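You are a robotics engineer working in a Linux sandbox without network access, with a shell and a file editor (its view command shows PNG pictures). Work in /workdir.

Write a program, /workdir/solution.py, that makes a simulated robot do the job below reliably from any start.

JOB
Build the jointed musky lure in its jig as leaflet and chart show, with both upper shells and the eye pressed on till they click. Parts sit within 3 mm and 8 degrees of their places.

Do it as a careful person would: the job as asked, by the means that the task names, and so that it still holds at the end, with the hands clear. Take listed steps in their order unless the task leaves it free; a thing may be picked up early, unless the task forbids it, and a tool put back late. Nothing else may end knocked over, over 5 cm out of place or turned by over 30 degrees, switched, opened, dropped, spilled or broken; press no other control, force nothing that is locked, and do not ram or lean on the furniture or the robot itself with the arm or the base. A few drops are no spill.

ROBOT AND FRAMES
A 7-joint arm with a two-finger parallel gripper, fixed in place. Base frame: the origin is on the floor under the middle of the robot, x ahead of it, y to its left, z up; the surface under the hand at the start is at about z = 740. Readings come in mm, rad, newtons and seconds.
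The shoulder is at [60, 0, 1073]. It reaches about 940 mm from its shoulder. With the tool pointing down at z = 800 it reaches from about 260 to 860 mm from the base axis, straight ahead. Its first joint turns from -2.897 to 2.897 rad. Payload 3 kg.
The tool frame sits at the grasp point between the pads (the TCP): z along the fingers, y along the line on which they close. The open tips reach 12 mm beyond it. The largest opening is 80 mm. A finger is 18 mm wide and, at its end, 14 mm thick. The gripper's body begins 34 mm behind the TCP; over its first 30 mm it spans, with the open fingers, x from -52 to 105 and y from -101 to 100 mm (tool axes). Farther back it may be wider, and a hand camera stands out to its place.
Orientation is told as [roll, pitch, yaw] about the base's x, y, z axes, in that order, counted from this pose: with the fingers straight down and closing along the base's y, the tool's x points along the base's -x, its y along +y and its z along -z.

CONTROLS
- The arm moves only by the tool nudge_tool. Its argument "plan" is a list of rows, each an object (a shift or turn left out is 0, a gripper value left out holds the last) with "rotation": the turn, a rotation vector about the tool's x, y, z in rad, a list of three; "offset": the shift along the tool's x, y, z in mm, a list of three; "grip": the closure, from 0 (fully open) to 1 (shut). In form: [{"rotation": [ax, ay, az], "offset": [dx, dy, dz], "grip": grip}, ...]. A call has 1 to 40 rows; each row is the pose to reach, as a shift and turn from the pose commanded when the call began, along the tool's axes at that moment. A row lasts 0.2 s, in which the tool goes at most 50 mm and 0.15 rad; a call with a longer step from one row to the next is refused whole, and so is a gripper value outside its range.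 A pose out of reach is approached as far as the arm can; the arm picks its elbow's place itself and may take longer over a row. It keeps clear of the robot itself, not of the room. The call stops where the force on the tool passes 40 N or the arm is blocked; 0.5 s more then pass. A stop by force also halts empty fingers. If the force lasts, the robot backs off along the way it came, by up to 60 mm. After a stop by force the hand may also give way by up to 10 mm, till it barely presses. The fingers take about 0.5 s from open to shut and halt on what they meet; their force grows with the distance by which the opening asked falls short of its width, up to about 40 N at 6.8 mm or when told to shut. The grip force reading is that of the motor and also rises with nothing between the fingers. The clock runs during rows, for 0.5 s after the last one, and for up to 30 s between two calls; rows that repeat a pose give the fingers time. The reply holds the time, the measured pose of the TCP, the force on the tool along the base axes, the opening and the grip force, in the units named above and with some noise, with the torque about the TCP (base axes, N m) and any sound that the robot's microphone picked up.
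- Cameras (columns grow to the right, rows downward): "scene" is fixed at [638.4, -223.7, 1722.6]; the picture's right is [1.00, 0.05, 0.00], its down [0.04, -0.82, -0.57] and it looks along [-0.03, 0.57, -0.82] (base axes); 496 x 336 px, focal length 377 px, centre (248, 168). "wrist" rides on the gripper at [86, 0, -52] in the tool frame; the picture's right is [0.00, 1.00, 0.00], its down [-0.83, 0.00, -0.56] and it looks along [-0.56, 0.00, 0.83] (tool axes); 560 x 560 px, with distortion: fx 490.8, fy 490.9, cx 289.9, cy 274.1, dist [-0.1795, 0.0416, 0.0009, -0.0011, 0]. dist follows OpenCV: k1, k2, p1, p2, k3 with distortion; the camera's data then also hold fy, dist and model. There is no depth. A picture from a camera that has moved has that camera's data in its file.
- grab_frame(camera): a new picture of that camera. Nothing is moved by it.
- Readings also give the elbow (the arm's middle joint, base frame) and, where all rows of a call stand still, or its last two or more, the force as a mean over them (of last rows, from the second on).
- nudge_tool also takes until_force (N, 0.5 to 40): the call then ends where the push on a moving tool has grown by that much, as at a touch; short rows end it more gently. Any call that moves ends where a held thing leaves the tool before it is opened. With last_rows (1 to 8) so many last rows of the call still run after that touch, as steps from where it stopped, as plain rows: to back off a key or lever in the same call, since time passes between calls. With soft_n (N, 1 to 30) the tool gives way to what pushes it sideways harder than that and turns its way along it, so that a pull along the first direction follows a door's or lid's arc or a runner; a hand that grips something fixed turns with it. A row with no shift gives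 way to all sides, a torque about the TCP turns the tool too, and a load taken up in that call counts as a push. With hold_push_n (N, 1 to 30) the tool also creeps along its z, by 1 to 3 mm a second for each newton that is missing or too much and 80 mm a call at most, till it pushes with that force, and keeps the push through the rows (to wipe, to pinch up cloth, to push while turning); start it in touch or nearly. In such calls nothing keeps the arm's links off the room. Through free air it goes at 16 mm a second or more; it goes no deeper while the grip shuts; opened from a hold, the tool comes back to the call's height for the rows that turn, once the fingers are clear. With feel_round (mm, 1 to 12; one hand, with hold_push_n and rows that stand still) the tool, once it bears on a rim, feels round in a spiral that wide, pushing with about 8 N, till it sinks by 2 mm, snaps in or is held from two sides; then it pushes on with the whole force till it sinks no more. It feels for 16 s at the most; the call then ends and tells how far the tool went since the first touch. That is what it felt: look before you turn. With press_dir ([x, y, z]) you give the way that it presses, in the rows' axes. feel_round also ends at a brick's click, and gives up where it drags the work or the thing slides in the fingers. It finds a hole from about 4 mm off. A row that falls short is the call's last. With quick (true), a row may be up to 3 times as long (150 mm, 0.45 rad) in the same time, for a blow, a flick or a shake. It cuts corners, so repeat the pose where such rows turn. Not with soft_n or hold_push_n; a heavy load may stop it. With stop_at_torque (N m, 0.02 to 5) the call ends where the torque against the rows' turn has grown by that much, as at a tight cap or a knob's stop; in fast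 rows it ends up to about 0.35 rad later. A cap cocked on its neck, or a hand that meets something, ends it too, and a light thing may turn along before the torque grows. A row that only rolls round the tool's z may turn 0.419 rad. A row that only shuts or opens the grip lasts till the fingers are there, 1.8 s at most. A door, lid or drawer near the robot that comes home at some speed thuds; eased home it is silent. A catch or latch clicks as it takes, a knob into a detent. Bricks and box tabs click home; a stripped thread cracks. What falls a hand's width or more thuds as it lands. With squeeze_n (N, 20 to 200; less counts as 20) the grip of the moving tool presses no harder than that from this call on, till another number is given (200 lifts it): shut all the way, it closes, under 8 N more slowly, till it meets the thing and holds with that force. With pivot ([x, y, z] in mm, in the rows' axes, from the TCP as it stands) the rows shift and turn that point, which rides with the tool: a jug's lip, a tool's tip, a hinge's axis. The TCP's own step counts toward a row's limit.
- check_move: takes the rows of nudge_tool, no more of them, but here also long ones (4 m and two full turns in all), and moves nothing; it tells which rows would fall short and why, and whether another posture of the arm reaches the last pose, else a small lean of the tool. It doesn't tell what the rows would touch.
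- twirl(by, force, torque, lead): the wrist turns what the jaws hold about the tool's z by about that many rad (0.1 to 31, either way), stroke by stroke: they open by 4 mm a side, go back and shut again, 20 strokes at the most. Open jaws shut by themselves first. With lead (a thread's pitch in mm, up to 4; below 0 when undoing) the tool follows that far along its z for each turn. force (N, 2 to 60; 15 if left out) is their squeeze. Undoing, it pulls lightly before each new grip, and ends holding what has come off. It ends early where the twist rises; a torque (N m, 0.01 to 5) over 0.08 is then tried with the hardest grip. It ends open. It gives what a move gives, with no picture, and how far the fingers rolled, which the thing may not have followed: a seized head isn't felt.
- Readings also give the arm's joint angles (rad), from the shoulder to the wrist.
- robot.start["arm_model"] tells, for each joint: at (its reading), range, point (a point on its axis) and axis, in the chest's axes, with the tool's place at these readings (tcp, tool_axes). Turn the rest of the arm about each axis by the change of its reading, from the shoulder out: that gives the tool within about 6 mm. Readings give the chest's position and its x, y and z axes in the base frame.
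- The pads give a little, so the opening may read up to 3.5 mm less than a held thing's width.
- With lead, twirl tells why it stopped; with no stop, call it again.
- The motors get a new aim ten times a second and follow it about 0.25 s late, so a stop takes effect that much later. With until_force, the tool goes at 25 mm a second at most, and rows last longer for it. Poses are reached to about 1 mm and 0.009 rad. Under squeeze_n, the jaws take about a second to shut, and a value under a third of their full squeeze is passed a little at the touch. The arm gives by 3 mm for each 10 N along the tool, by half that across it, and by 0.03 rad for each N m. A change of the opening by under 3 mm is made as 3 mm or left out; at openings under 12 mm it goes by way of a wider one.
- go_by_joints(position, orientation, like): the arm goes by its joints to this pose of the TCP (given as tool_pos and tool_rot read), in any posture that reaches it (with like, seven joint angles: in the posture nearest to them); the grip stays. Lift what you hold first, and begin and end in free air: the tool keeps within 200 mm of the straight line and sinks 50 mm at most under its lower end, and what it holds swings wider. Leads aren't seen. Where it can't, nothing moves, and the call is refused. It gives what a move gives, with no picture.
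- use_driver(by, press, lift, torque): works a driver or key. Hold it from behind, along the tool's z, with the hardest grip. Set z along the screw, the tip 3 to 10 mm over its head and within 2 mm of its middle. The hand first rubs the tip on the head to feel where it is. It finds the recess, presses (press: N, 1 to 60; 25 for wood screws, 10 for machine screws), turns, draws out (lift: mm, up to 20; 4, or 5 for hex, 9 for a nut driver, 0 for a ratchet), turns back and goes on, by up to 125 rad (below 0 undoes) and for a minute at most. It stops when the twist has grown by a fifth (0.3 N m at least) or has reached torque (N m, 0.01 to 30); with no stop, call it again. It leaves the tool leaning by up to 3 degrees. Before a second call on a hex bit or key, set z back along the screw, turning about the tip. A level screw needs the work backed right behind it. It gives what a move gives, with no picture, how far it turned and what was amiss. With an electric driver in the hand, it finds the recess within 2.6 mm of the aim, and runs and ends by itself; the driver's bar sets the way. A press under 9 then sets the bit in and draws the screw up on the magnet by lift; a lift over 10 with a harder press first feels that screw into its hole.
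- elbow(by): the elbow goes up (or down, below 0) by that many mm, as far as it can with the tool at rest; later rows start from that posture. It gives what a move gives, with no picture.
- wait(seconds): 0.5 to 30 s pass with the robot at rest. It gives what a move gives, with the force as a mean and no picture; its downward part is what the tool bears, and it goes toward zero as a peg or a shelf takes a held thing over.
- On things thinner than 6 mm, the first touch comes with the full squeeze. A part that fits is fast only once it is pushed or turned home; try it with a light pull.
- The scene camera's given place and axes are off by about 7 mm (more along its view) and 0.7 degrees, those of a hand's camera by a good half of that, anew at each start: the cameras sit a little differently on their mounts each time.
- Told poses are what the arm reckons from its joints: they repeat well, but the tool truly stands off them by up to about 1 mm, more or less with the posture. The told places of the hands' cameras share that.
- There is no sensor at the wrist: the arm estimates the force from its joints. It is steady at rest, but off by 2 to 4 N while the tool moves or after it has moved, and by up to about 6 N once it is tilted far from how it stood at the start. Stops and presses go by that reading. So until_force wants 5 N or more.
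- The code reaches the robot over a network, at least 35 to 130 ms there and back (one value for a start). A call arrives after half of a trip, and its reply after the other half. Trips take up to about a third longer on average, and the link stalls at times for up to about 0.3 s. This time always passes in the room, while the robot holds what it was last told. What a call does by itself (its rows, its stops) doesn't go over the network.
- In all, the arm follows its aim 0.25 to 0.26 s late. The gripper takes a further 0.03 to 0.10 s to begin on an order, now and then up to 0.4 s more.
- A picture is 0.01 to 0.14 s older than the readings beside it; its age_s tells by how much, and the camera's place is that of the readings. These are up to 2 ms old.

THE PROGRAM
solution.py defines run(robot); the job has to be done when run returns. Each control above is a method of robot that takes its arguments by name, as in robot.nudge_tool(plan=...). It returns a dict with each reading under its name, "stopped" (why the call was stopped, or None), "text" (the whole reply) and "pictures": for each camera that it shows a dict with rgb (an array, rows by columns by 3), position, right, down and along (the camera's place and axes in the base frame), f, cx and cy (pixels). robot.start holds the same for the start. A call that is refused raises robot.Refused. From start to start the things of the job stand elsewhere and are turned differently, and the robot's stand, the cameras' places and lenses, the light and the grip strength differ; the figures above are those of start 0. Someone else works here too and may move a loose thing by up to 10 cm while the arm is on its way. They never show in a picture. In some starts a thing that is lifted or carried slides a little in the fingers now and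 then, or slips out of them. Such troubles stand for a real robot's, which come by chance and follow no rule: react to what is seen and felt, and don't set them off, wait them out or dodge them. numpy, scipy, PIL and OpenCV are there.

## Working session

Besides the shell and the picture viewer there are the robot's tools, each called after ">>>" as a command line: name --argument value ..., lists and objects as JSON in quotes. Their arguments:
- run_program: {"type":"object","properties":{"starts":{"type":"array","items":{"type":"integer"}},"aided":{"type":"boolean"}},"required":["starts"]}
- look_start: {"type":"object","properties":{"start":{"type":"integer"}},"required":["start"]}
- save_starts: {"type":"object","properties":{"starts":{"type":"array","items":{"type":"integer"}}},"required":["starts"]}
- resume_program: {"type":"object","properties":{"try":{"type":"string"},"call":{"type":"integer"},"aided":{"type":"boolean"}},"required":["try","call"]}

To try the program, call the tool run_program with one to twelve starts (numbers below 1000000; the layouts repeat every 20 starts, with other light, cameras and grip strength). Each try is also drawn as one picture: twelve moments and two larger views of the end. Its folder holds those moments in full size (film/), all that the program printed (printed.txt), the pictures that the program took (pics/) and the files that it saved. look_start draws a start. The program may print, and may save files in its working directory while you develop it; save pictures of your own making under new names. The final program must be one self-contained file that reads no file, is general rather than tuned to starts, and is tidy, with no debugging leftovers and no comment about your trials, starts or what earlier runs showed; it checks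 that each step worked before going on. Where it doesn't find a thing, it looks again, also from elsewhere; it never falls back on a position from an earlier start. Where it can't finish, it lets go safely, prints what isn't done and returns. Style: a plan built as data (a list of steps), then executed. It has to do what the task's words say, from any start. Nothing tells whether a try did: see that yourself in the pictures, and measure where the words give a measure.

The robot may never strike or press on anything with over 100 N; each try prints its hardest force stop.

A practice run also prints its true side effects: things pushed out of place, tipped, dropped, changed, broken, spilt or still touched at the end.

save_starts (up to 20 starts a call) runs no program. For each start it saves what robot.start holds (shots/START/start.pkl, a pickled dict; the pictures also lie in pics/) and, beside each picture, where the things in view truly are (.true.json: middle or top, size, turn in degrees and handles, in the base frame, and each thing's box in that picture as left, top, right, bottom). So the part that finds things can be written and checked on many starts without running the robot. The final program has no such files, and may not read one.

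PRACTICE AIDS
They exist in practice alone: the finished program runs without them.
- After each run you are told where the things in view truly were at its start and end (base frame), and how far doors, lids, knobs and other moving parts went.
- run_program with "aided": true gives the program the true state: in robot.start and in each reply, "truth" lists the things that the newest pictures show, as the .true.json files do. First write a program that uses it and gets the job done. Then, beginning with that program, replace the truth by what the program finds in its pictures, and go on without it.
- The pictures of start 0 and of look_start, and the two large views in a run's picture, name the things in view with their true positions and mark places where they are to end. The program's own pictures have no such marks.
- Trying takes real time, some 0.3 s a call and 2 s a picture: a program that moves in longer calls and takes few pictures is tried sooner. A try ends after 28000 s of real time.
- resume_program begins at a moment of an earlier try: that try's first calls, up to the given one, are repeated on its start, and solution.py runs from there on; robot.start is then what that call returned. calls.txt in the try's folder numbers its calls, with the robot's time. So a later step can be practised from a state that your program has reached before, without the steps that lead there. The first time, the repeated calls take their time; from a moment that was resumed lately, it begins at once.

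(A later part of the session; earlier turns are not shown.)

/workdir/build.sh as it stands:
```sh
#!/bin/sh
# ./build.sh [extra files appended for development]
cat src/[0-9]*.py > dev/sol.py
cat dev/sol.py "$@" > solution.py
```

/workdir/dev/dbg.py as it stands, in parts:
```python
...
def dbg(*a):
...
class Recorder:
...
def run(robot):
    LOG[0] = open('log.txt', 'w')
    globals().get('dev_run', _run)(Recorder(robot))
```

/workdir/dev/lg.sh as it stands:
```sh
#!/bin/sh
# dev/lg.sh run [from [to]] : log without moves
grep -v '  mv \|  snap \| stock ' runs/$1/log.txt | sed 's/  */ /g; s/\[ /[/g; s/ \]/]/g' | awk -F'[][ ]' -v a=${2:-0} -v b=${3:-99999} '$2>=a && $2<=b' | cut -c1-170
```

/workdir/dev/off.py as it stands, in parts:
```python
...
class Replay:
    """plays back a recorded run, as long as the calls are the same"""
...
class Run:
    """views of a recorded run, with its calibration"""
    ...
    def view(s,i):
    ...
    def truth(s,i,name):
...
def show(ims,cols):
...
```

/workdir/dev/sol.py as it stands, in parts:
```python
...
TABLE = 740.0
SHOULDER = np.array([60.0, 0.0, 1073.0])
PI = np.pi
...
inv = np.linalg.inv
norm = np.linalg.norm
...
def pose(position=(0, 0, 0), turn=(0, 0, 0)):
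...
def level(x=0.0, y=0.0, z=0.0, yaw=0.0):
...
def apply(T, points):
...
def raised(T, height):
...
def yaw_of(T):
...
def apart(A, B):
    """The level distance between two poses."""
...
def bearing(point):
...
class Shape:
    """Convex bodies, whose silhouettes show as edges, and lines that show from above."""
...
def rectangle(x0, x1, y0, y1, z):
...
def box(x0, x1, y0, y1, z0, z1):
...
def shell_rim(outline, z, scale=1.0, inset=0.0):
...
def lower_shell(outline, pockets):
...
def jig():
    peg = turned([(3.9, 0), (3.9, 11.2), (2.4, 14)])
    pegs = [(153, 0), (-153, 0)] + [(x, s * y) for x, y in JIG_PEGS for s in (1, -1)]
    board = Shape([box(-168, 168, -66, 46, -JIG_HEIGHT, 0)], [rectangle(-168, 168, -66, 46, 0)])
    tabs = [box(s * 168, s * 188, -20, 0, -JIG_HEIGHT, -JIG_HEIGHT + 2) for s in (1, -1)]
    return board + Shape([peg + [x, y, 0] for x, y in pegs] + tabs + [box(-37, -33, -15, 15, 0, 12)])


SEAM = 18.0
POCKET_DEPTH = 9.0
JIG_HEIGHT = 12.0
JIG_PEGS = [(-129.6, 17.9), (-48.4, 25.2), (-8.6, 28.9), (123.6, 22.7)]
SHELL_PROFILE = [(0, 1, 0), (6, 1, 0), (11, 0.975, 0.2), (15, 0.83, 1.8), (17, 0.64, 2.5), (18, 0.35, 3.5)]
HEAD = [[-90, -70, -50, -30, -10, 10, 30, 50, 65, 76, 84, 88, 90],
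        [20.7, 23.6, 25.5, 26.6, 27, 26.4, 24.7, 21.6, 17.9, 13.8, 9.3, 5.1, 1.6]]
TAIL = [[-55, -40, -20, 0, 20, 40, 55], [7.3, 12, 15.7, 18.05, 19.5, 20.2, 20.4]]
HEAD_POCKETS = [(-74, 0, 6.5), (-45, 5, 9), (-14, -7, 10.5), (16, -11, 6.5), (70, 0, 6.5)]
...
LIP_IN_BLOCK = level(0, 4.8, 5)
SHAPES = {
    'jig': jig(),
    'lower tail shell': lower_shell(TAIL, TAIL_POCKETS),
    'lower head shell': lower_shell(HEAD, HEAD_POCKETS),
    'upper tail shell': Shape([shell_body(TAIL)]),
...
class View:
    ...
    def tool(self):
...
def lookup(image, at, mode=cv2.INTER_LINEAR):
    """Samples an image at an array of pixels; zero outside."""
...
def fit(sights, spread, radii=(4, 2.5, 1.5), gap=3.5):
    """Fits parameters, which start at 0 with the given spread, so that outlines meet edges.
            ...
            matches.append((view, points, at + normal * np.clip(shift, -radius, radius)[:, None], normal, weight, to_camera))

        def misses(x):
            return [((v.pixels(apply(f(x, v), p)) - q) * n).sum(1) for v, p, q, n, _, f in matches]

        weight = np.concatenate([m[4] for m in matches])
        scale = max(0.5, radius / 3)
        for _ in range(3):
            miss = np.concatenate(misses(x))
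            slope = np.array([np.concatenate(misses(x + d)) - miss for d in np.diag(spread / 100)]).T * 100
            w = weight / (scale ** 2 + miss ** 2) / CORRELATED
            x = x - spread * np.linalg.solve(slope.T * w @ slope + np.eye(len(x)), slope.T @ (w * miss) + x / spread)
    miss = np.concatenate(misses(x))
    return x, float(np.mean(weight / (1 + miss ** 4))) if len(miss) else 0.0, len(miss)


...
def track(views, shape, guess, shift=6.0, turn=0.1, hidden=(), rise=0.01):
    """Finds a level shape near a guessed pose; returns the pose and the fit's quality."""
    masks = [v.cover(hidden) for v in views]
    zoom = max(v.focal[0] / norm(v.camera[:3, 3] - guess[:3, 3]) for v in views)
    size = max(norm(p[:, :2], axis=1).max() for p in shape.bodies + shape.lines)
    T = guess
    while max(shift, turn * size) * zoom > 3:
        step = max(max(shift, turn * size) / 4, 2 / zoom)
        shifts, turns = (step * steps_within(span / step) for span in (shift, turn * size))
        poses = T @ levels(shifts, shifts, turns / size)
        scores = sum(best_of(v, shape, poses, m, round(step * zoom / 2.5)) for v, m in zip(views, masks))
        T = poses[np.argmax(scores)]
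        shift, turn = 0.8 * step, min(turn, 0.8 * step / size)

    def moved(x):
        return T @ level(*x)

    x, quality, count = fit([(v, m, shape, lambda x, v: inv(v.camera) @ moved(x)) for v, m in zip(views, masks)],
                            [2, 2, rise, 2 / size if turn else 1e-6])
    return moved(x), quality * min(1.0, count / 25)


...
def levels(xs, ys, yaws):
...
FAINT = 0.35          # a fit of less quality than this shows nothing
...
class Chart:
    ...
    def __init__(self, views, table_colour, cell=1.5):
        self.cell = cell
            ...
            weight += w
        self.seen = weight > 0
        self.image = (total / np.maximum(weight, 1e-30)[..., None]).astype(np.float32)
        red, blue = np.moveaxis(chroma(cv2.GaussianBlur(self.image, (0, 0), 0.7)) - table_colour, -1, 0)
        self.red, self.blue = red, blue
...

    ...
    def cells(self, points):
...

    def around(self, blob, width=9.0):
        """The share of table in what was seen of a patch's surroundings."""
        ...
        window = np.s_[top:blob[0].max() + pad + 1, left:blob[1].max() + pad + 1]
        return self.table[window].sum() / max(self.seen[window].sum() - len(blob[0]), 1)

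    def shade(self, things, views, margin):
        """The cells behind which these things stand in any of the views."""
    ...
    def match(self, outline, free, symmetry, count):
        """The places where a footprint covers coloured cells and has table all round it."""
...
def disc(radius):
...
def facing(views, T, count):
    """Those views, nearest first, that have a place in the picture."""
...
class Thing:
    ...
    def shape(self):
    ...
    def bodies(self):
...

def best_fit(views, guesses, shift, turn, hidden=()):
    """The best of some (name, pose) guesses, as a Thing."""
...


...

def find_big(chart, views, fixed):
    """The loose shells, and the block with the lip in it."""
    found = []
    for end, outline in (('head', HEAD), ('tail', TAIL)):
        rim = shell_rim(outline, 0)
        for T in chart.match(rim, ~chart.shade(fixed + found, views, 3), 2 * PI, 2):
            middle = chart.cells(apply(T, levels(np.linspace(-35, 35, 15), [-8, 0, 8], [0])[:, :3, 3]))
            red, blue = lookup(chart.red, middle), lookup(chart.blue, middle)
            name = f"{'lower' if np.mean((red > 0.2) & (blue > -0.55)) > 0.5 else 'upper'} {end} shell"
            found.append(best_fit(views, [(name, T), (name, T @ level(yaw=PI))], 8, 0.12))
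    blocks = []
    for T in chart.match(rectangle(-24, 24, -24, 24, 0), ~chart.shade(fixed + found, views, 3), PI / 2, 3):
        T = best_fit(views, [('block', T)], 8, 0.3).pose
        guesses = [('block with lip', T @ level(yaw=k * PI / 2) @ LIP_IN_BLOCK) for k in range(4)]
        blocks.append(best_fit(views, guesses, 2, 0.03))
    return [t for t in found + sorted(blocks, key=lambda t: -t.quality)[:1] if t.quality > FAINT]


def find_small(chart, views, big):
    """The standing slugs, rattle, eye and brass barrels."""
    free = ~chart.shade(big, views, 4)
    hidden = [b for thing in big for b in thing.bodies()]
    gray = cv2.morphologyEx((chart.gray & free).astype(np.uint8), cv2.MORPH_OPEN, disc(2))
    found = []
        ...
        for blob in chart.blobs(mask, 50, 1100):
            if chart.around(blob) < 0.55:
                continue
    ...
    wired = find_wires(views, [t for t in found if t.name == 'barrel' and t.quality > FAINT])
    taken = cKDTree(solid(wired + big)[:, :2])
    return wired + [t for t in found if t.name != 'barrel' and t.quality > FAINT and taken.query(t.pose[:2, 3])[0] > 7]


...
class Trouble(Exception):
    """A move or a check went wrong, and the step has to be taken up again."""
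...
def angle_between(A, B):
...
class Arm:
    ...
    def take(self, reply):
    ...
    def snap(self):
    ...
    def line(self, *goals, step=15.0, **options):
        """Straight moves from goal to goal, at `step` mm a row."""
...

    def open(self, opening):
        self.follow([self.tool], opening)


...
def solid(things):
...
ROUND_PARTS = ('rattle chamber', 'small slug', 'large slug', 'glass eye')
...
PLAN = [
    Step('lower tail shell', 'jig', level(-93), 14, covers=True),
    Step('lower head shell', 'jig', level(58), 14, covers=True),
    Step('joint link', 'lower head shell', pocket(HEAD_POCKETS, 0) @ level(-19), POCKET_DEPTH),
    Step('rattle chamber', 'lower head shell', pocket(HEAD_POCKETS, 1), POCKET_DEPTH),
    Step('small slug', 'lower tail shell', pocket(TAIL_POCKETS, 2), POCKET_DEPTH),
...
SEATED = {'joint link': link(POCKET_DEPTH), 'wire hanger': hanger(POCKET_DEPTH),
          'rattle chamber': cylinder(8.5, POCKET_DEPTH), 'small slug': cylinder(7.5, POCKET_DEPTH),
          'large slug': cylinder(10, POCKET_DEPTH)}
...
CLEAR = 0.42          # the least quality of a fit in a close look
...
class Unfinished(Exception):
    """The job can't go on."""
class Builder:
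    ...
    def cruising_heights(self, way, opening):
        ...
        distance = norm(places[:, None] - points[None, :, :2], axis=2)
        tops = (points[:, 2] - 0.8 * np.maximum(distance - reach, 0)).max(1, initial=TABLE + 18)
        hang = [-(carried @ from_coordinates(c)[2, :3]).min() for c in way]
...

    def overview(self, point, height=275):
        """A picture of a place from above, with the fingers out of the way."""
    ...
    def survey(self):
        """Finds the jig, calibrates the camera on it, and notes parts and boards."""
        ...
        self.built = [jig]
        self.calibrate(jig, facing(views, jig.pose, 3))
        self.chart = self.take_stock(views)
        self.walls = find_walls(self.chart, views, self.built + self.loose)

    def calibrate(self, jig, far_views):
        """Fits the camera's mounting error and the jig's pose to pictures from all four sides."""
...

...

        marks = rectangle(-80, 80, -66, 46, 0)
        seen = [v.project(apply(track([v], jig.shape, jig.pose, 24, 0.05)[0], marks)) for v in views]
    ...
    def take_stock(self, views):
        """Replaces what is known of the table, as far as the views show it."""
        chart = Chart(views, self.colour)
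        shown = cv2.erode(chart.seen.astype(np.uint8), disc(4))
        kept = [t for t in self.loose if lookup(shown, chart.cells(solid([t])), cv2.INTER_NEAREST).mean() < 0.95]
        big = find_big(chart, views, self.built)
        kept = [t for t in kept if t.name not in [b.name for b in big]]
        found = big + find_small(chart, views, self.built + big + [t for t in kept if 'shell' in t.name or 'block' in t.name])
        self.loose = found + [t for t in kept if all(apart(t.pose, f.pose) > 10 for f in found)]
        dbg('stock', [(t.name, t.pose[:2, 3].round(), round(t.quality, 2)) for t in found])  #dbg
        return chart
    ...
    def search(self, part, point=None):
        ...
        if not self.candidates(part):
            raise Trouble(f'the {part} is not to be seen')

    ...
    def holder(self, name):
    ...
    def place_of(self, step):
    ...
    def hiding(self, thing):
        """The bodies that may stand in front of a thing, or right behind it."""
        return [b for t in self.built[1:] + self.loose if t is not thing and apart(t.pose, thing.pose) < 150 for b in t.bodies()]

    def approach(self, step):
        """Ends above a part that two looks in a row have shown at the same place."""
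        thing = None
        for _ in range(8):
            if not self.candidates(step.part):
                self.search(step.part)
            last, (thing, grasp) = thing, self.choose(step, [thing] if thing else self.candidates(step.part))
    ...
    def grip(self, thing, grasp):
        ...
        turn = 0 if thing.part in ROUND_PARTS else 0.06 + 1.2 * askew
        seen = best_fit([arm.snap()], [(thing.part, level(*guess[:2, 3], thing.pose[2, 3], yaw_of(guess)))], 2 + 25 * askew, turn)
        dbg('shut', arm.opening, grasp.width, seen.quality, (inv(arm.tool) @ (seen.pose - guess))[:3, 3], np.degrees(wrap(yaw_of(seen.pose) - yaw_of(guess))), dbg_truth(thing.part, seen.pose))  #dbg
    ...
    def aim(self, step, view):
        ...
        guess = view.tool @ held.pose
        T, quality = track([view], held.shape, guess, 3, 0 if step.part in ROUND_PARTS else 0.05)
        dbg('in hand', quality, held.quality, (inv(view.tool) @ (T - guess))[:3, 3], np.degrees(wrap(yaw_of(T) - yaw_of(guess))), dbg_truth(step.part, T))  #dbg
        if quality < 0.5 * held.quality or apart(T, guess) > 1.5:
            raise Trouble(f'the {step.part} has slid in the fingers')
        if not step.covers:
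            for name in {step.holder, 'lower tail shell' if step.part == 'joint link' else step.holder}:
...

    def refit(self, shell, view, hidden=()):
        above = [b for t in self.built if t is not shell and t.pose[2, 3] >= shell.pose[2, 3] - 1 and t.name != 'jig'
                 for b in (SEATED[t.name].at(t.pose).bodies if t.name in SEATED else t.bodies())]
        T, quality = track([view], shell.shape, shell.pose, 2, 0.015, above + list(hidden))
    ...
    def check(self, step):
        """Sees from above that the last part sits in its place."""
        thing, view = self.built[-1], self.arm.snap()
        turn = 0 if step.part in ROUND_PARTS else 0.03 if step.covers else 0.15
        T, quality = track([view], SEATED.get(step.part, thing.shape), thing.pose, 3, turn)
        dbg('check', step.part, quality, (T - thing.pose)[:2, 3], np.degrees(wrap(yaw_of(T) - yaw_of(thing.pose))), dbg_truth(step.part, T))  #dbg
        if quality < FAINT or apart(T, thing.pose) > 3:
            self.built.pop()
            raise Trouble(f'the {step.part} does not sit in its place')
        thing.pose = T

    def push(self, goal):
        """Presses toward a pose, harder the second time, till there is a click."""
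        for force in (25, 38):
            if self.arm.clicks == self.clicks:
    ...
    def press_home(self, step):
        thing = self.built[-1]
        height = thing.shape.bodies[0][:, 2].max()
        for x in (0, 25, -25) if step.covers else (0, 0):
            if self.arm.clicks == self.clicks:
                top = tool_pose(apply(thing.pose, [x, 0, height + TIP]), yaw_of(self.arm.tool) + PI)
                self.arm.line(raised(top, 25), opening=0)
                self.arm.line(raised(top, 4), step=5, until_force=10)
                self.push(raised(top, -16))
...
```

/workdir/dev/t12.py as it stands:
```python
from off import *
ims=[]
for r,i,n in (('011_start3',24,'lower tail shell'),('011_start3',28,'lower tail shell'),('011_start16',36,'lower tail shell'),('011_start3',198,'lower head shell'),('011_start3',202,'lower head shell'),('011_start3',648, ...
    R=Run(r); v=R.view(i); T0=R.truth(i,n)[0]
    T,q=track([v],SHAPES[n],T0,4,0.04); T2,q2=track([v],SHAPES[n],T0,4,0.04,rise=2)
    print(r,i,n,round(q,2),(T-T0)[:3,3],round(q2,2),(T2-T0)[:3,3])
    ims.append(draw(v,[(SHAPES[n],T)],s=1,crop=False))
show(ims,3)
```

View /workdir/dev/a.png

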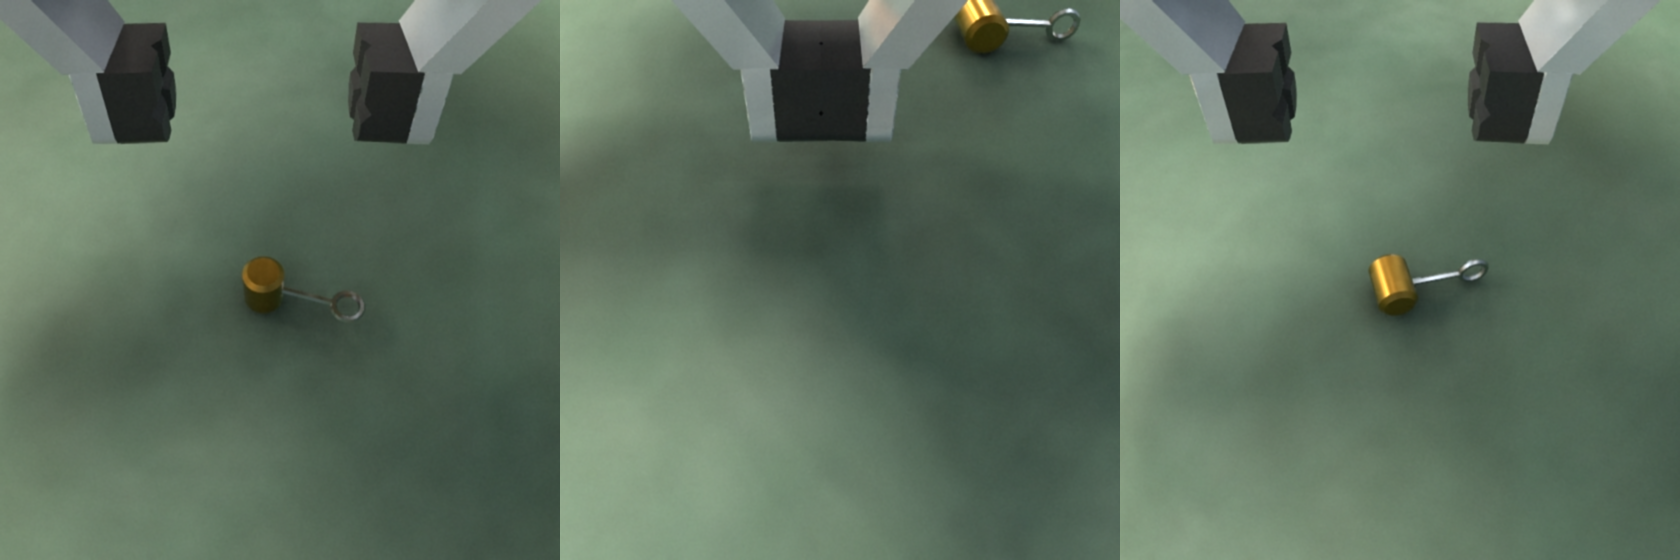

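```bash
cd /workdir
python3 - <<'EOF'
p='src/1_shapes.py'; s=open(p).read()
old=s[s.index("    pegs = [(153, 0)"):s.index("SEAM = 18.0")]
s=s.replace(old,'''    pegs = [(152.3, 0), (-152.3, 0)] + [(x, s * y) for x, y in JIG_PEGS for s in (1, -1)]
    board = Shape([box(*JIG_BOARD, -JIG_HEIGHT, 0)], [rectangle(*JIG_BOARD, 0)])
    return board + Shape([peg + [x, y, 0] for x, y in pegs] + [box(-36.7, -33.3, -14.5, 14.5, 0, 11.5)])


''')
s=s.replace("JIG_PEGS = [(-129.6, 17.9), (-48.4, 25.2), (-8.6, 28.9), (123.6, 22.7)]","JIG_BOARD = (-167.15, 167.15, -65.35, 45.45)\nJIG_TABS = Shape([box(s * 167, s * 189, -11, 11, -JIG_HEIGHT, -8) for s in (1, -1)])\nJIG_PEGS = [(-128.95, 17.7), (-48.15, 24.95), (-8.55, 28.6), (123.0, 22.5)]")
s=s.replace("    'jig': jig(),\n","    'jig': jig(),\n    'tabs': JIG_TABS,\n")
s=s.replace("'lower head shell': lower_shell(HEAD, HEAD_POCKETS),","'lower head shell': lower_shell(HEAD, HEAD_POCKETS) + Shape([], [rectangle(44, 49, -8, -21, SEAM)[[3, 0, 1, 2]]]),")
open(p,'w').write(s)

p='src/2_fit.py'; s=open(p).read()
s=s.replace('''    miss = np.concatenate(misses(x))
    return x,''','''    zoom = np.concatenate([v.focal[0] / apply(f(x, v), p)[:, 2] for v, p, *_, f in matches])
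    miss = np.concatenate(misses(x)) / np.maximum(1, 0.3 * zoom)
    return x,''')
s=s.replace("    x, quality, count = fit([(v","    radii = np.array([4, 2.5, 1.5]) * max(1, 0.3 * zoom)\n    x, quality, count = fit([(v").replace("2 / size if turn else 1e-6])","2 / size if turn else 1e-6], radii)")
open(p,'w').write(s)

p='src/3_find.py'; s=open(p).read()
old=s[s.index("def find_big"):s.index("def find_small")]
s=s.replace(old,'''def find_big(chart, views, fixed):
    """The loose shells, and the block with the lip in it."""
    seen, free = [], ~chart.shade(fixed, views, 3)
    for end, outline in (('head', HEAD), ('tail', TAIL)):
        for T in chart.match(shell_rim(outline, 0), free, 2 * PI, 3):
            middle = chart.cells(apply(T, levels(np.linspace(-35, 35, 15), [-8, 0, 8], [0])[:, :3, 3]))
            red, blue = lookup(chart.red, middle), lookup(chart.blue, middle)
            name = f"{'lower' if np.mean((red > 0.2) & (blue > -0.55)) > 0.5 else 'upper'} {end} shell"
            seen.append(best_fit(views, [(name, T), (name, T @ level(yaw=PI))], 8, 0.12))
        free &= ~chart.shade([t for t in seen if t.quality > 0.65], views, 3)
    for T in chart.match(rectangle(-24, 24, -24, 24, 0), free, PI / 2, 3):
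        T = best_fit(views, [('block', T)], 8, 0.3).pose
        guesses = [('block with lip', T @ level(yaw=k * PI / 2) @ LIP_IN_BLOCK) for k in range(4)]
        seen.append(best_fit(views, guesses, 2, 0.03))
    found = []
    for thing in sorted(seen, key=lambda t: -t.quality):
        if thing.quality > 0.5 and chart.shows(thing) > 0.8 and not any(t.name == thing.name or gap(t, thing) < 1 for t in found):
            found.append(thing)
    return found


''')
s=s.replace('''    def around(self, blob, width=9.0):''','''    def shows(self, thing):
        """The share of a thing that lies well within the pictures."""
        return lookup(self.inner, self.cells(solid([thing])), cv2.INTER_NEAREST).mean()

    def around(self, blob, free, width=9.0):''')
s=s.replace("return self.table[window].sum() / max(self.seen[window].sum() - len(blob[0]), 1)","return (self.table & free)[window].sum() / max((self.seen & free)[window].sum() - len(blob[0]), 1)")
s=s.replace("chart.around(blob) <","chart.around(blob, free) <")
s=s.replace("        self.seen = weight > 0\n","        self.seen = weight > 0\n        self.inner = cv2.erode(self.seen.astype(np.uint8), disc(4))\n")
s=s.replace('''    taken = cKDTree(solid(wired + big)[:, :2])
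    return wired + [t for t in found if t.name != 'barrel' and t.quality > FAINT and taken.query(t.pose[:2, 3])[0] > 7]''','''    return wired + [t for t in found if t.name != 'barrel' and t.quality > FAINT and all(gap(t, w) > 1 for w in wired)]''')
s=s.replace('''def best_fit(''','''def gap(a, b):
    """The level distance between two things; about 0 where they overlap."""
    return max(0, cKDTree(solid([a])[:, :2]).query(solid([b])[:, :2])[0].min() - 0.5)


def best_fit(''')
open(p,'w').write(s)

p='src/4_arm.py'; s=open(p).read()
s=s.replace('''    def open(self''','''    def lift_elbow(self):
        """Brings the elbow back up when it has wandered to the side."""
        elbow = np.array(self.reply['elbow'])
        if abs(np.sin(bearing(elbow) - bearing(self.tool[:3, 3]))) * norm((elbow - SHOULDER)[:2]) > 130:
            self.take(self.robot.elbow(by=250))
            dbg('elbow', elbow, self.reply['elbow'], self.reply['joint angles'])  #dbg

    def open(self''')
open(p,'w').write(s)

p='src/6_job.py'; s=open(p).read()
s=s.replace('''        shown = cv2.erode(chart.seen.astype(np.uint8), disc(4))
        kept = [t for t in self.loose if lookup(shown, chart.cells(solid([t])), cv2.INTER_NEAREST).mean() < 0.95]
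        big = find_big(chart, views, self.built)
        kept = [t for t in kept if t.name not in [b.name for b in big]]
        found = big + find_small(chart, views, self.built + big + [t for t in kept if 'shell' in t.name or 'block' in t.name])
        self.loose = found + [t for t in kept if all(apart(t.pose, f.pose) > 10 for f in found)]
''','''        found = find_big(chart, views, self.built)
        kept = [t for t in self.loose if chart.shows(t) < 0.95 and t.name not in [f.name for f in found]]
        found += find_small(chart, views, self.built + found + [t for t in kept if 'shell' in t.name or 'block' in t.name])
        self.loose = found + [t for t in kept if all(gap(t, f) > 1 for f in found)]
''')
s=s.replace('''        self.calibrate(jig, facing(views, jig.pose, 3))
''','''        self.calibrate(jig, facing(views, jig.pose, 3))
        self.built.append(Thing('tabs', jig.pose))
''')
s=s.replace("marks = rectangle(-80, 80, -66, 46, 0)","marks = rectangle(-80, 80, *JIG_BOARD[2:], 0)")
s=s.replace("self.built[1:] + self.loose","self.built[2:] + self.loose")
s=s.replace(".max(1, initial=TABLE + 18)",".max(1, initial=TABLE + (6 if self.held else 25))")
s=s.replace("raise Trouble(f'the {part} is not to be seen')","raise Unfinished(f'the {part} is not to be seen')")
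s=s.replace('''        thing = None
        for _ in range(8):
''','''        thing = None
        self.arm.lift_elbow()
        for _ in range(8):
''')
s=s.replace("2 + 25 * askew, turn)","3 + 25 * askew, turn)")
s=s.replace('''        if quality < 0.5 * held.quality or apart(T, guess) > 1.5:
            raise Trouble(f'the {step.part} has slid in the fingers')
''','''        if quality < 0.6 * held.quality or apart(T, guess) > (2 if step.covers else 1) or angle_between(T, guess) > 0.07:
            raise Trouble(f'the {step.part} has slid in the fingers')
        held.pose = inv(view.tool) @ T
''')
s=s.replace("0 if step.part in ROUND_PARTS else 0.05)","0 if step.part in ROUND_PARTS else 0.08)")
s=s.replace('''    def refit(self, shell, view, hidden=()):
        above = [b for t in self.built if t is not shell and t.pose[2, 3] >= shell.pose[2, 3] - 1 and t.name != 'jig'
''','''    def refit(self, shell, view, hidden=()):
        above = [b for t in self.built[2:] if t is not shell and t.pose[2, 3] >= shell.pose[2, 3] - 1
''')
s=s.replace('''        thing, view = self.built[-1], self.arm.snap()
        turn = 0 if step.part in ROUND_PARTS else 0.03 if step.covers else 0.15
        T, quality = track([view], SEATED.get(step.part, thing.shape), thing.pose, 3, turn)
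''','''        thing, view = self.built[-1], self.arm.snap()
        turn = 0 if step.part in ROUND_PARTS else 0.03 if step.covers else 0.15
        T, quality = track([view], SEATED.get(step.part, thing.shape), thing.pose, 3, turn)
        if quality < CLEAR or apart(T, thing.pose) > 3:
            T, quality = track([self.overview(T[:3, 3], 220)], SEATED.get(step.part, thing.shape), thing.pose, 3, turn)
''')
s=s.replace('''        thing.pose = T

    def push''','''        thing.pose = T
        if step.part in SEATED:
            self.refit(self.holder(step.holder), view)

    def push''')
s=s.replace('''                self.arm.line(raised(top, 25), opening=0)
''','''                self.arm.line(raised(top, 25), opening=0)
''').replace("yaw_of(self.arm.tool) + PI)","yaw)").replace('''        height = thing.shape.bodies[0][:, 2].max()
''','''        height, yaw = thing.shape.bodies[0][:, 2].max(), yaw_of(self.arm.tool) + PI
''')
open(p,'w').write(s)
p='dev/dbg.py'; s=open(p).read()
s=s.replace('''    globals().get('dev_run', _run)(Recorder(robot))''','''    globals().get('dev_run', _run)(Recorder(robot))
_survey = Builder.survey
def _saving_survey(b):
    _survey(b); pickle.dump((b.arm.rig.told, b.arm.rig.correction, b.arm.bias, b.colour, b.built[0].pose), open('rig.pkl', 'wb'))
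Builder.survey = _saving_survey''')
open(p,'w').write(s)
EOF
rm runs/011*/rig.pkl; python3 dev/t5.py 103 112 116 117; python3 dev/t12.py
cat > dev/t17.py <<'EOF'
from off import *
import sol
sol.dbg=lambda *a: print(*a) if a[0]=='stock' else None
R=Run('011_start3'); b=Builder(Replay(R.dir)); b.survey(); b.built+= [Thing('lower tail shell',b.place_of(PLAN[0])),Thing('lower head shell',b.place_of(PLAN[1]))]
for i in (32,124,277,377,477,568,629,639): b.loose=[]; b.take_stock([R.view(i)])
EOF
python3 dev/t17.py | sed 's/array(//g; s/)//g; s/(//g; s/  */ /g' | cut -c1-250
```

```text
--- 103 6.7s
lower h 0.91; lower t 0.88; upper t 0.83; upper h 0.74; block w 0.68; joint l 0.71; wire ha 0.76; wire ha 0.73; wire ha 0.78; wire ha 0.64; glass e 0.94; rattle  0.86; small s 0.74; large s 0.65
--- 112 6.0s
upper t 0.92; lower t 0.87; lower h 0.83; upper h 0.83; block w 0.75; joint l 0.76; wire ha 0.66; wire ha 0.66; wire ha 0.78; wire ha 0.78 !!(wire hanger,d1,-5,[332. 773.]); glass e 0.91; rattle  0.85; small s 0.86; large s 0.71
--- 116 6.0s
lower h 0.90; lower t 0.79; upper h 0.79; block w 0.76; upper t 0.72; joint l 0.73; wire ha 0.68; wire ha 0.65; wire ha 0.70; wire ha 0.74; glass e 0.89; rattle  0.81; small s 0.83; large s 0.83
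--- 117 6.1s
lower h 0.94; lower t 0.94; upper h 0.92; upper t 0.89; block w 0.65; joint l 0.59; wire ha 0.67; wire ha 0.83; wire ha 0.77 !!(wire hanger,d1,-6,[393. 700.]); wire ha 0.80 !!(wire hanger,d1,-9,[276. 778.]); glass e 0.94; rattle  0.86; small s 0.79; large s 0.64
011_start3 24 lower tail shell 0.91 [-0.45  1.49  0.  ] 0.89 [-0.61  1.42  0.44]
011_start3 28 lower tail shell 0.91 [-0.85  1.59  0.  ] 0.9 [-0.92  1.56  0.12]
011_start16 36 lower tail shell 0.82 [ 1.78 -0.38  0.  ] 0.8 [ 1.86 -0.46  0.21]
011_start3 198 lower head shell 0.9 [-0.61  0.96  0.  ] 0.9 [-0.6   0.98  0.05]
011_start3 202 lower head shell 0.85 [-0.08 -0.06  0.01] 0.85 [-0.1  -0.09  0.13]
011_start3 648 upper head shell 0.88 [-0.61  1.73 -0.01] 0.92 [-0.65  1.74 -0.24]
stock ['lower head shell', [306., 428.], 0.93, 'upper tail shell', [725., 177.], 0.86, 'lower tail shell', [229., 652.], 0.84, 'upper head shell', [829., 261.], 0.74, 'block with lip', [718., 435.], 0.67, 'wire hanger', [575., 500.], 0.76, 'wire hang
stock ['lower tail shell', [229., 652.], 0.87, 'wire hanger', [324., 633.], 0.78, 'wire hanger', [335., 749.], 0.76, 'wire hanger', [287., 771.], 0.47]
stock ['lower head shell', [306., 428.], 0.94, 'large slug', [424., 290.], 0.78]
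stock ['lower head shell', [103., 656.], 0.88]
stock ['glass eye', [504., 308.], 0.99, 'large slug', [425., 290.], 0.72]
stock ['wire hanger', [491., 554.], 0.52, 'glass eye', [503., 309.], 0.96]
stock ['upper head shell', [829., 261.], 0.79]
stock ['upper head shell', [680., 121.], 0.71]
stock ['upper head shell', [642., 145.], 0.7]
```

```bash
cd /workdir && ./build.sh dev/dbg.py && python3 -c "import solution"
```

```text
(no output)
```

>>> run_program --starts '[0,1,2,16]' --aided true

```text
start 0: the program ran to its end; ended at 451 s after 288 calls; force stops 0; side effects: none; picture: runs/012_start0/film.png
truly, at the start (base frame, mm): lower head shell middle [226.0, 548.0, 749.0], turned 112.0 degrees; lower tail shell middle [282.0, 738.0, 749.0], turned -143.0 degrees; wire hanger middle [426.0, 308.0, 748.0], turned -179.0 degrees; joint link middle [399.0, 369.0, 748.0], turned 31.0 degrees; large ballast slug middle [804.0, 342.0, 748.0], turned -142.0 degrees; small ballast slug middle [565.0, 251.0, 748.0], turned 121.0 degrees; rattle chamber middle [571.0, 518.0, 748.0], turned -151.0 degrees; diving lip middle [731.0, 365.0, 763.0], turned -62.0 degrees; upper head shell middle [897.0, 124.0, 751.0], turned -146.0 degrees; upper tail shell middle [744.0, 210.0, 749.0], turned 29.0 degrees; glass eye middle [693.0, 294.0, 745.0], turned 48.0 degrees
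truly, at the end (base frame, mm): lower head shell middle [568.0, 388.0, 761.0], turned -45.0 degrees; lower tail shell middle [461.0, 494.0, 761.0], turned -46.0 degrees; wire hanger middle [441.0, 488.0, 769.0], turned -134.0 degrees; wire hanger middle [564.0, 360.0, 769.0], turned -134.0 degrees; joint link middle [502.0, 453.0, 769.0], turned -45.0 degrees; diving lip middle [573.0, 327.0, 770.0], turned -44.0 degrees; upper head shell middle [568.0, 388.0, 781.0], turned -45.0 degrees; upper tail shell middle [461.0, 494.0, 779.0], turned -45.0 degrees; slotted block middle [727.0, 363.0, 747.0], turned -62.0 degrees
Trying again: the lower head shell has slid in the fingers.
Trying again: the upper tail shell has slid in the fingers.
Trying again: the move was stopped.
Trying again: the upper head shell has slid in the fingers.
The lure is built.

start 1: the program ran to its end; ended at 481 s after 293 calls; force stops 0; side effects: none; picture: runs/012_start1/film.png
truly, at the start (base frame, mm): lower head shell middle [229.0, 395.0, 749.0], turned 66.0 degrees; lower tail shell middle [374.0, 712.0, 749.0], turned 136.0 degrees; wire hanger middle [297.0, 603.0, 748.0], turned -66.0 degrees; wire hanger middle [121.0, 716.0, 748.0], turned -102.0 degrees; joint link middle [549.0, 608.0, 748.0], turned -39.0 degrees; large ballast slug middle [666.0, 227.0, 748.0], turned 22.0 degrees; small ballast slug middle [729.0, 295.0, 748.0], turned 23.0 degrees; rattle chamber middle [392.0, 384.0, 748.0], turned 5.0 degrees; upper head shell middle [407.0, 205.0, 751.0], turned 157.0 degrees; upper tail shell middle [797.0, 336.0, 749.0], turned 101.0 degrees; glass eye middle [576.0, 242.0, 745.0], turned -61.0 degrees; slotted block middle [606.0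, 525.0, 747.0], turned -77.0 degrees
truly, at the end (base frame, mm): lower head shell middle [532.0, 422.0, 761.0], turned -45.0 degrees; lower tail shell middle [426.0, 529.0, 761.0], turned -45.0 degrees; wire hanger middle [406.0, 524.0, 769.0], turned -135.0 degrees; wire hanger middle [590.0, 364.0, 769.0], turned -45.0 degrees; wire hanger middle [526.0, 395.0, 769.0], turned -135.0 degrees; joint link middle [467.0, 488.0, 769.0], turned -47.0 degrees; diving lip middle [537.0, 361.0, 770.0], turned -43.0 degrees; upper head shell middle [532.0, 422.0, 781.0], turned -45.0 degrees; upper tail shell middle [426.0, 529.0, 779.0], turned -45.0 degrees; glass eye middle [569.0, 386.0, 793.0], turned -43.0 degrees; slotted block middle [606.0, 524.0, 747.0], turned -78.0 degrees
The lure is built.

start 2: the program ran to its end; ended at 477 s after 304 calls; force stops 0; side effects: none; picture: runs/012_start2/film.png
truly, at the start (base frame, mm): lower head shell middle [218.0, 577.0, 749.0], turned 30.0 degrees; lower tail shell middle [364.0, 820.0, 749.0], turned 119.0 degrees; wire hanger middle [441.0, 395.0, 748.0], turned 9.0 degrees; wire hanger middle [314.0, 394.0, 748.0], turned -173.0 degrees; wire hanger middle [221.0, 692.0, 748.0], turned -108.0 degrees; wire hanger middle [402.0, 734.0, 748.0], turned 71.0 degrees; joint link middle [733.0, 451.0, 748.0], turned -30.0 degrees; large ballast slug middle [640.0, 272.0, 748.0], turned 42.0 degrees; small ballast slug middle [469.0, 326.0, 748.0], turned 15.0 degrees; rattle chamber middle [615.0, 530.0, 748.0], turned -50.0 degrees; diving lip middle [691.0, 512.0, 763.0], turned -61.0 degrees; upper head shell middle [727.0, 195.0, 751.0], turned -124.0 degrees; upper tail shell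 middle [518.0, 236.0, 749.0], turned 68.0 degrees; glass eye middle [737.0, 88.0, 745.0], turned 68.0 degrees
truly, at the end (base frame, mm): lower head shell middle [532.0, 423.0, 761.0], turned -45.0 degrees; lower tail shell middle [425.0, 529.0, 761.0], turned -45.0 degrees; wire hanger middle [591.0, 365.0, 769.0], turned -48.0 degrees; wire hanger middle [390.0, 562.0, 769.0], turned 137.0 degrees; wire hanger middle [405.0, 525.0, 769.0], turned -132.0 degrees; wire hanger middle [528.0, 395.0, 769.0], turned -131.0 degrees; joint link middle [466.0, 489.0, 769.0], turned -46.0 degrees; diving lip middle [541.0, 368.0, 770.0], turned -49.0 degrees; upper head shell middle [532.0, 423.0, 781.0], turned -45.0 degrees; upper tail shell middle [425.0, 529.0, 779.0], turned -44.0 degrees; glass eye middle [569.0, 386.0, 793.0], turned 96.0 degrees; slotted block middle [686.0, 510.0, 747.0], turned -61.0 degrees
Trying again: the move was stopped.
Trying again: the diving lip has slid in the fingers.
The lure is built.

start 16: the program ran to its end; ended at 590 s after 348 calls; force stops 0; side effects: none; picture: runs/012_start16/film.png
truly, at the start (base frame, mm): lower head shell middle [243.0, 474.0, 749.0], turned -19.0 degrees; lower tail shell middle [244.0, 745.0, 749.0], turned -126.0 degrees; wire hanger middle [634.0, 572.0, 748.0], turned -148.0 degrees; wire hanger middle [494.0, 557.0, 748.0], turned -105.0 degrees; wire hanger middle [543.0, 532.0, 748.0], turned -115.0 degrees; joint link middle [586.0, 477.0, 748.0], turned 144.0 degrees; large ballast slug middle [638.0, 498.0, 748.0], turned 116.0 degrees; small ballast slug middle [930.0, 153.0, 748.0], turned -10.0 degrees; rattle chamber middle [724.0, 223.0, 748.0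], turned -6.0 degrees; diving lip middle [682.0, 430.0, 763.0], turned -63.0 degrees; upper head shell middle [629.0, 132.0, 751.0], turned 179.0 degrees; upper tail shell middle [826.0, 184.0, 749.0], turned 12.0 degrees; glass eye middle [752.0, -13.0, 745.0], turned 160.0 degrees
truly, at the end (base frame, mm): lower head shell middle [603.0, 352.0, 761.0], turned -45.0 degrees; lower tail shell middle [497.0, 458.0, 761.0], turned -45.0 degrees; wire hanger middle [598.0, 324.0, 769.0], turned -134.0 degrees; wire hanger middle [477.0, 453.0, 766.0], turned -130.0 degrees; wire hanger middle [462.0, 491.0, 769.0], turned 136.0 degrees; joint link middle [537.0, 417.0, 769.0], turned 134.0 degrees; large ballast slug middle [589.0, 356.0, 769.0], turned 117.0 degrees; small ballast slug middle [505.0, 447.0, 769.0], turned 64.0 degrees; rattle chamber middle [575.0, 386.0, 769.0], turned 56.0 degrees; diving lip middle [611.0, 294.0, 770.0], turned -42.0 degrees; upper head shell middle [629.0, 132.0, 751.0], turned 179.0 degrees; upper tail shell middle [717.0, 51.0, 749.0], turned 12.0 degrees; glass eye middle [752.0, -13.0, 745.0], turned 160.0 degrees; slotted block middle [678.0, 427.0, 747.0], turned -63.0 degrees
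Trying again: the diving lip does not sit in its place.
Trying again: the diving lip is not in the fingers.
Trying again: the diving lip is not in the fingers.
Trying again: the diving lip is not in the fingers.
Trying again: the diving lip is not in the fingers.
Trying again: the diving lip is not in the fingers.
Trying again: the diving lip is not in the fingers.
Trying again: the diving lip is not in the fingers.
Stopped: the diving lip could not be set in. Not done: diving lip, upper tail shell, upper head shell, glass eye.
```

```bash
cd /workdir; cat runs/012_start2/printed.txt | head -5; cat > dev/stat.py <<'EOF'
import re,sys,numpy as np,collections
np.set_printoptions(suppress=True,precision=2,linewidth=200)
D=collections.defaultdict(list)
for r in sys.argv[1:]:
    part=None
    for l in open(r+'/log.txt'):
        l=re.sub(r'^\[\d+ \d+s\] ','',l).split('|')[0]; n=[float(x) for x in re.findall(r'-?\d+\.?\d*',l)]
        if l.startswith('====='): part=l[6:].strip()
        for k in ('look','shut','in hand','refit','proud after','proud','check'):
            if l.startswith(k+' '): D[(k,part)].append(n); break
for k in ('look','shut','in hand','proud','check','refit'):
    for (kk,p),v in D.items():
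        if kk!=k: continue
        v=np.array(v); q={'shut':2}.get(k,0)
        print(f'{k:8}{p:17} n{len(v):2}',('q %.2f %.2f %.2f'%tuple(np.percentile(v[:,q],[0,25,75]))) if k!='proud' else v[:,0].round(1), {'shut':lambda:f'dx {np.median(v[:,3]):.1f}±{v[:,3].std():.1f}','in hand':lambda:f'x {v[:,2].round(1)}','check':lambda:f'd {np.hypot(v[:,1],v[:,2]).round(1)}'}.get(k,lambda:'')()[:110])
EOF
python3 dev/stat.py runs/012* | grep -v '^refit\|^look'; dev/lg.sh 012_start2 | awk '/= diving lip/,/= upper tail/'; dev/lg.sh 012_start16 | awk '/= diving lip/,/TROUBLE/'; dev/lg.sh 012_start16 | awk '/= wire hanger/{n++} n==2'; grep -h elbow runs/012_start0/log.txt | head -4
```

```text
Trying again: the move was stopped.
Trying again: the diving lip has slid in the fingers.
The lure is built.
shut    lower tail shell  n 5 q 0.40 0.85 0.87 dx 0.3±0.5
shut    lower head shell  n 5 q 0.72 0.77 0.78 dx -0.5±0.2
shut    joint link        n 4 q 0.75 0.76 0.80 dx 0.3±0.3
shut    rattle chamber    n 4 q 0.81 0.83 0.85 dx 0.3±0.4
shut    small slug        n 6 q 0.63 0.69 0.73 dx 0.2±0.5
shut    large slug        n 4 q 0.62 0.65 0.68 dx 0.4±0.3
shut    wire hanger       n19 q 0.48 0.62 0.76 dx 0.3±0.5
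shut    diving lip        n12 q 0.51 0.59 0.78 dx 0.5±1.8
shut    upper tail shell  n 5 q 0.65 0.68 0.80 dx -0.8±1.4
shut    upper head shell  n 5 q 0.62 0.76 0.84 dx 0.5±0.5
shut    glass eye         n 3 q 0.73 0.76 0.86 dx 1.6±0.5
in hand lower tail shell  n 4 q 0.80 0.80 0.80 x [ 0.  -0.1 -0.  -0. ]
in hand lower head shell  n 5 q 0.66 0.67 0.71 x [-4.2 -0.   0.  -0.   0. ]
in hand joint link        n 4 q 0.76 0.77 0.79 x [-0.1 -0.  -0.1 -0. ]
in hand rattle chamber    n 4 q 0.72 0.74 0.80 x [-0.1 -0.  -0.   0. ]
in hand small slug        n 4 q 0.76 0.76 0.77 x [-0.1 -0.1 -0.  -0. ]
in hand large slug        n 4 q 0.69 0.70 0.79 x [-0.1 -0.1 -0.   0. ]
in hand wire hanger       n16 q 0.51 0.64 0.71 x [-0.  -0.  -0.   0.1 -0.   0.  -0.1 -0.2 -0.   0.  -0.1 -0.   0.   0.   0.1 -0. ]
in hand diving lip        n 5 q 0.52 0.56 0.85 x [-0.2 -0.1 -0.  -0.1  0.2]
in hand upper tail shell  n 4 q 0.74 0.76 0.86 x [-4.8 -0.   0.2  0.2]
in hand upper head shell  n 4 q 0.38 0.57 0.82 x [-2.2 -0.  -0.   0. ]
in hand glass eye         n 3 q 0.74 0.76 0.81 x [-0.1 -0.   0. ]
proud   lower tail shell  n 4 [-0.2 -0.1 -0.1  0. ] 
proud   lower head shell  n 4 [-0.1  0.2  0.1  0.2] 
proud   joint link        n 4 [0.3 0.  0.4 0.4] 
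proud   rattle chamber    n 4 [0.2 0.5 0.5 0.2] 
proud   small slug        n 4 [ 0.5  0.3  0.7 -0.2] 
proud   large slug        n 4 [1.  0.7 1.1 0.2] 
proud   wire hanger       n16 [ 0.1 -0.1  0.3  0.1  0.3 -0.6  0.1  0.3  7.7 -0.1  0.4  0.6  0.2  0.6  1.4  0.2] 
proud   diving lip        n 4 [-0.   7.8  7.8  7.6] 
proud   upper tail shell  n 3 [0.9 3.  3.1] 
proud   upper head shell  n 3 [4.4 4.4 3.3] 
proud   glass eye         n 3 [0.7 4.2 1. ] 
check   lower tail shell  n 4 q 0.77 0.81 0.86 d [1.4 0.4 0.5 0.3]
check   lower head shell  n 4 q 0.84 0.85 0.87 d [1.2 0.5 0.4 0.6]
check   joint link        n 4 q 0.57 0.66 0.73 d [1.  0.4 0.9 1.4]
check   rattle chamber    n 4 q 0.71 0.75 0.78 d [1.1 1.6 0.7 0.2]
check   small slug        n 4 q 0.71 0.72 0.76 d [1.2 1.3 1.3 0.7]
check   large slug        n 4 q 0.68 0.70 0.72 d [0.7 0.7 1.3 1. ]
check   wire hanger       n16 q 0.49 0.56 0.64 d [1.2 1.5 1.2 1.9 1.3 0.8 1.2 2.4 1.  2.8 1.  0.7 0.4 0.7 0.3 0.5]
check   diving lip        n 4 q 0.52 0.54 0.72 d [0.3 2.  5.5 2.4]
check   upper tail shell  n 3 q 0.61 0.69 0.76 d [0.1 0.4 0.8]
check   upper head shell  n 3 q 0.52 0.54 0.70 d [0.5 0.3 0.9]
check   glass eye         n 3 q 0.94 0.94 0.95 d [0.5 0.9 0.3]
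[224 348s] ===== diving lip
[224 348s] choose block with lip [690.84 510.05] cost 1.23 direct True open 20.0 [0. -5. -10.57]
[226 352s] look block with lip 0.51 moved [0.15 -0.01] 0.1 | true [-0. -2.] dz -0.0 dyaw -0 tilt 0
[226 352s] choose block with lip [690.99 510.04] cost 1.24 direct True open 20.0 [-0. -5. -10.46]
[228 356s] look block with lip 0.46 moved [-0.2 0.35] 0.37 | true [-0.2 -1.6] dz -0.0 dyaw -0 tilt 0
[232 360s] shut 3.0 4.0 0.85 [-0.05 0.93 -0.4] 2.58 | true [-0.3 -0.1] dz -0.0 dyaw 3 tilt 0
[235 365s] in hand 0.56 0.85 [-0.06 -2.26 -0.01] -5.49 | true [1.6 -2.3] dz 0.0 dyaw -2 tilt 0
[235 365s] TROUBLE the diving lip has slid in the fingers
[240 376s] choose diving lip [466.97 307.37] cost 0.21 direct True open 20.0 [0. 0. 67.67]
[242 379s] look diving lip 0.52 moved [1.68 -1.14] -2.61 | true [-0.4 -2.8] dz 0.0 dyaw 0 tilt 0
[242 379s] choose diving lip [468.65 306.24] cost 0.2 direct True open 20.0 [0. 0. 65.26]
[244 383s] look diving lip 0.55 moved [0.35 -1.11] 0.68 | true [-0. -3.9] dz -0.0 dyaw 1 tilt 0
[248 387s] shut 3.0 4.0 0.75 [-2.07 0.32 -0.41] 0.25 | true [-0.5 -1.5] dz -0.0 dyaw 1 tilt 0
[251 392s] in hand 0.91 0.75 [0.15 0.77 -0.] 2.38 | true [-0.6 -0.9] dz -0.2 dyaw 3 tilt 0
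[251 392s] refit lower head shell 0.8 [-0.55 0.1] 0.07 | true [-0.2 -1.7] dz 0.0 dyaw -1 tilt 0
[253 396s] proud 7.62
[254 403s] proud after feeling -0.08
[257 405s] check diving lip 0.55 [-1.37 2.03] -2.88 | true [-1.6 -3.] dz 0.0 dyaw 1 tilt 0
[257 405s] ===== upper tail shell
[214 354s] ===== diving lip
[214 354s] choose block with lip [682.99 428.69] cost 0.25 direct True open 20.0 [0. 0. -7.16]
[216 358s] look block with lip 0.49 moved [1.29 0.58] 0.02 | true [2.3 -0.7] dz -0.0 dyaw 0 tilt 0
[216 358s] choose block with lip [684.28 429.27] cost 0.25 direct True open 20.0 [0. 0. -7.12]
[218 362s] look block with lip 0.63 moved [-0.34 0.06] 0.04 | true [1.9 -0.7] dz -0.0 dyaw 0 tilt 0
[222 366s] shut 3.1 4.0 0.72 [0.43 -1.14 0.64] -1.94 | true [2.6 -0.8] dz -0.0 dyaw -1 tilt 1
[225 371s] in hand 0.52 0.72 [-0.05 -0.37 -0.] -0.66 | true [3.3 -1.5] dz -0.0 dyaw -3 tilt 1
[225 371s] refit lower head shell 0.82 [0.39 -0.33] 0.25 | true [2. -0.9] dz -0.0 dyaw 0 tilt 0
[227 375s] proud 7.78
[228 380s] proud after feeling -0.12
[233 385s] check diving lip 0.52 [-4.93 -2.52] 0.49 | true [-1. -1.6] dz -0.0 dyaw -2 tilt 5
[233 385s] TROUBLE the diving lip does not sit in its place
[148 247s] ===== wire hanger
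[148 247s] choose wire hanger [498.68 568.35] cost 1.15 direct True open 27.8 [0. 0. 126.28]
[150 252s] look wire hanger 0.65 moved [-0.17 0.8] -0.99 | true [0.8 0.4] dz -0.0 dyaw -2 tilt 0
[154 257s] shut 10.6 11.8 0.68 [-0.29 -0.33 0.2] 1.52 | true [0.7 0.3] dz 1.0 dyaw -1 tilt 2
[157 261s] in hand 0.64 0.68 [0.05 0.05 -0.] -1.79 | true [1.4 0.6] dz 0.4 dyaw -2 tilt 3
[157 261s] refit lower tail shell 0.83 [-0.23 -0.31] -0.12 | true [1.4 -0.6] dz 0.0 dyaw 0 tilt 0
[159 265s] proud -0.11
[164 272s] check wire hanger 0.53 [-1.06 -2.61] 3.13 | true [0.7 -1.9] dz 9.0 dyaw -2 tilt 20
[164 272s] refit lower tail shell 0.82 [-0.22 0.65] 0.29 | true [1.1 0.] dz 0.0 dyaw -0 tilt 0
[23 35s] elbow [ 308.9   15.9 1283.9] [239.1, 95.7, 1329.0] [0.328, 0.431, 0.419, 2.058, -0.293, 0.611, -2.948]
```

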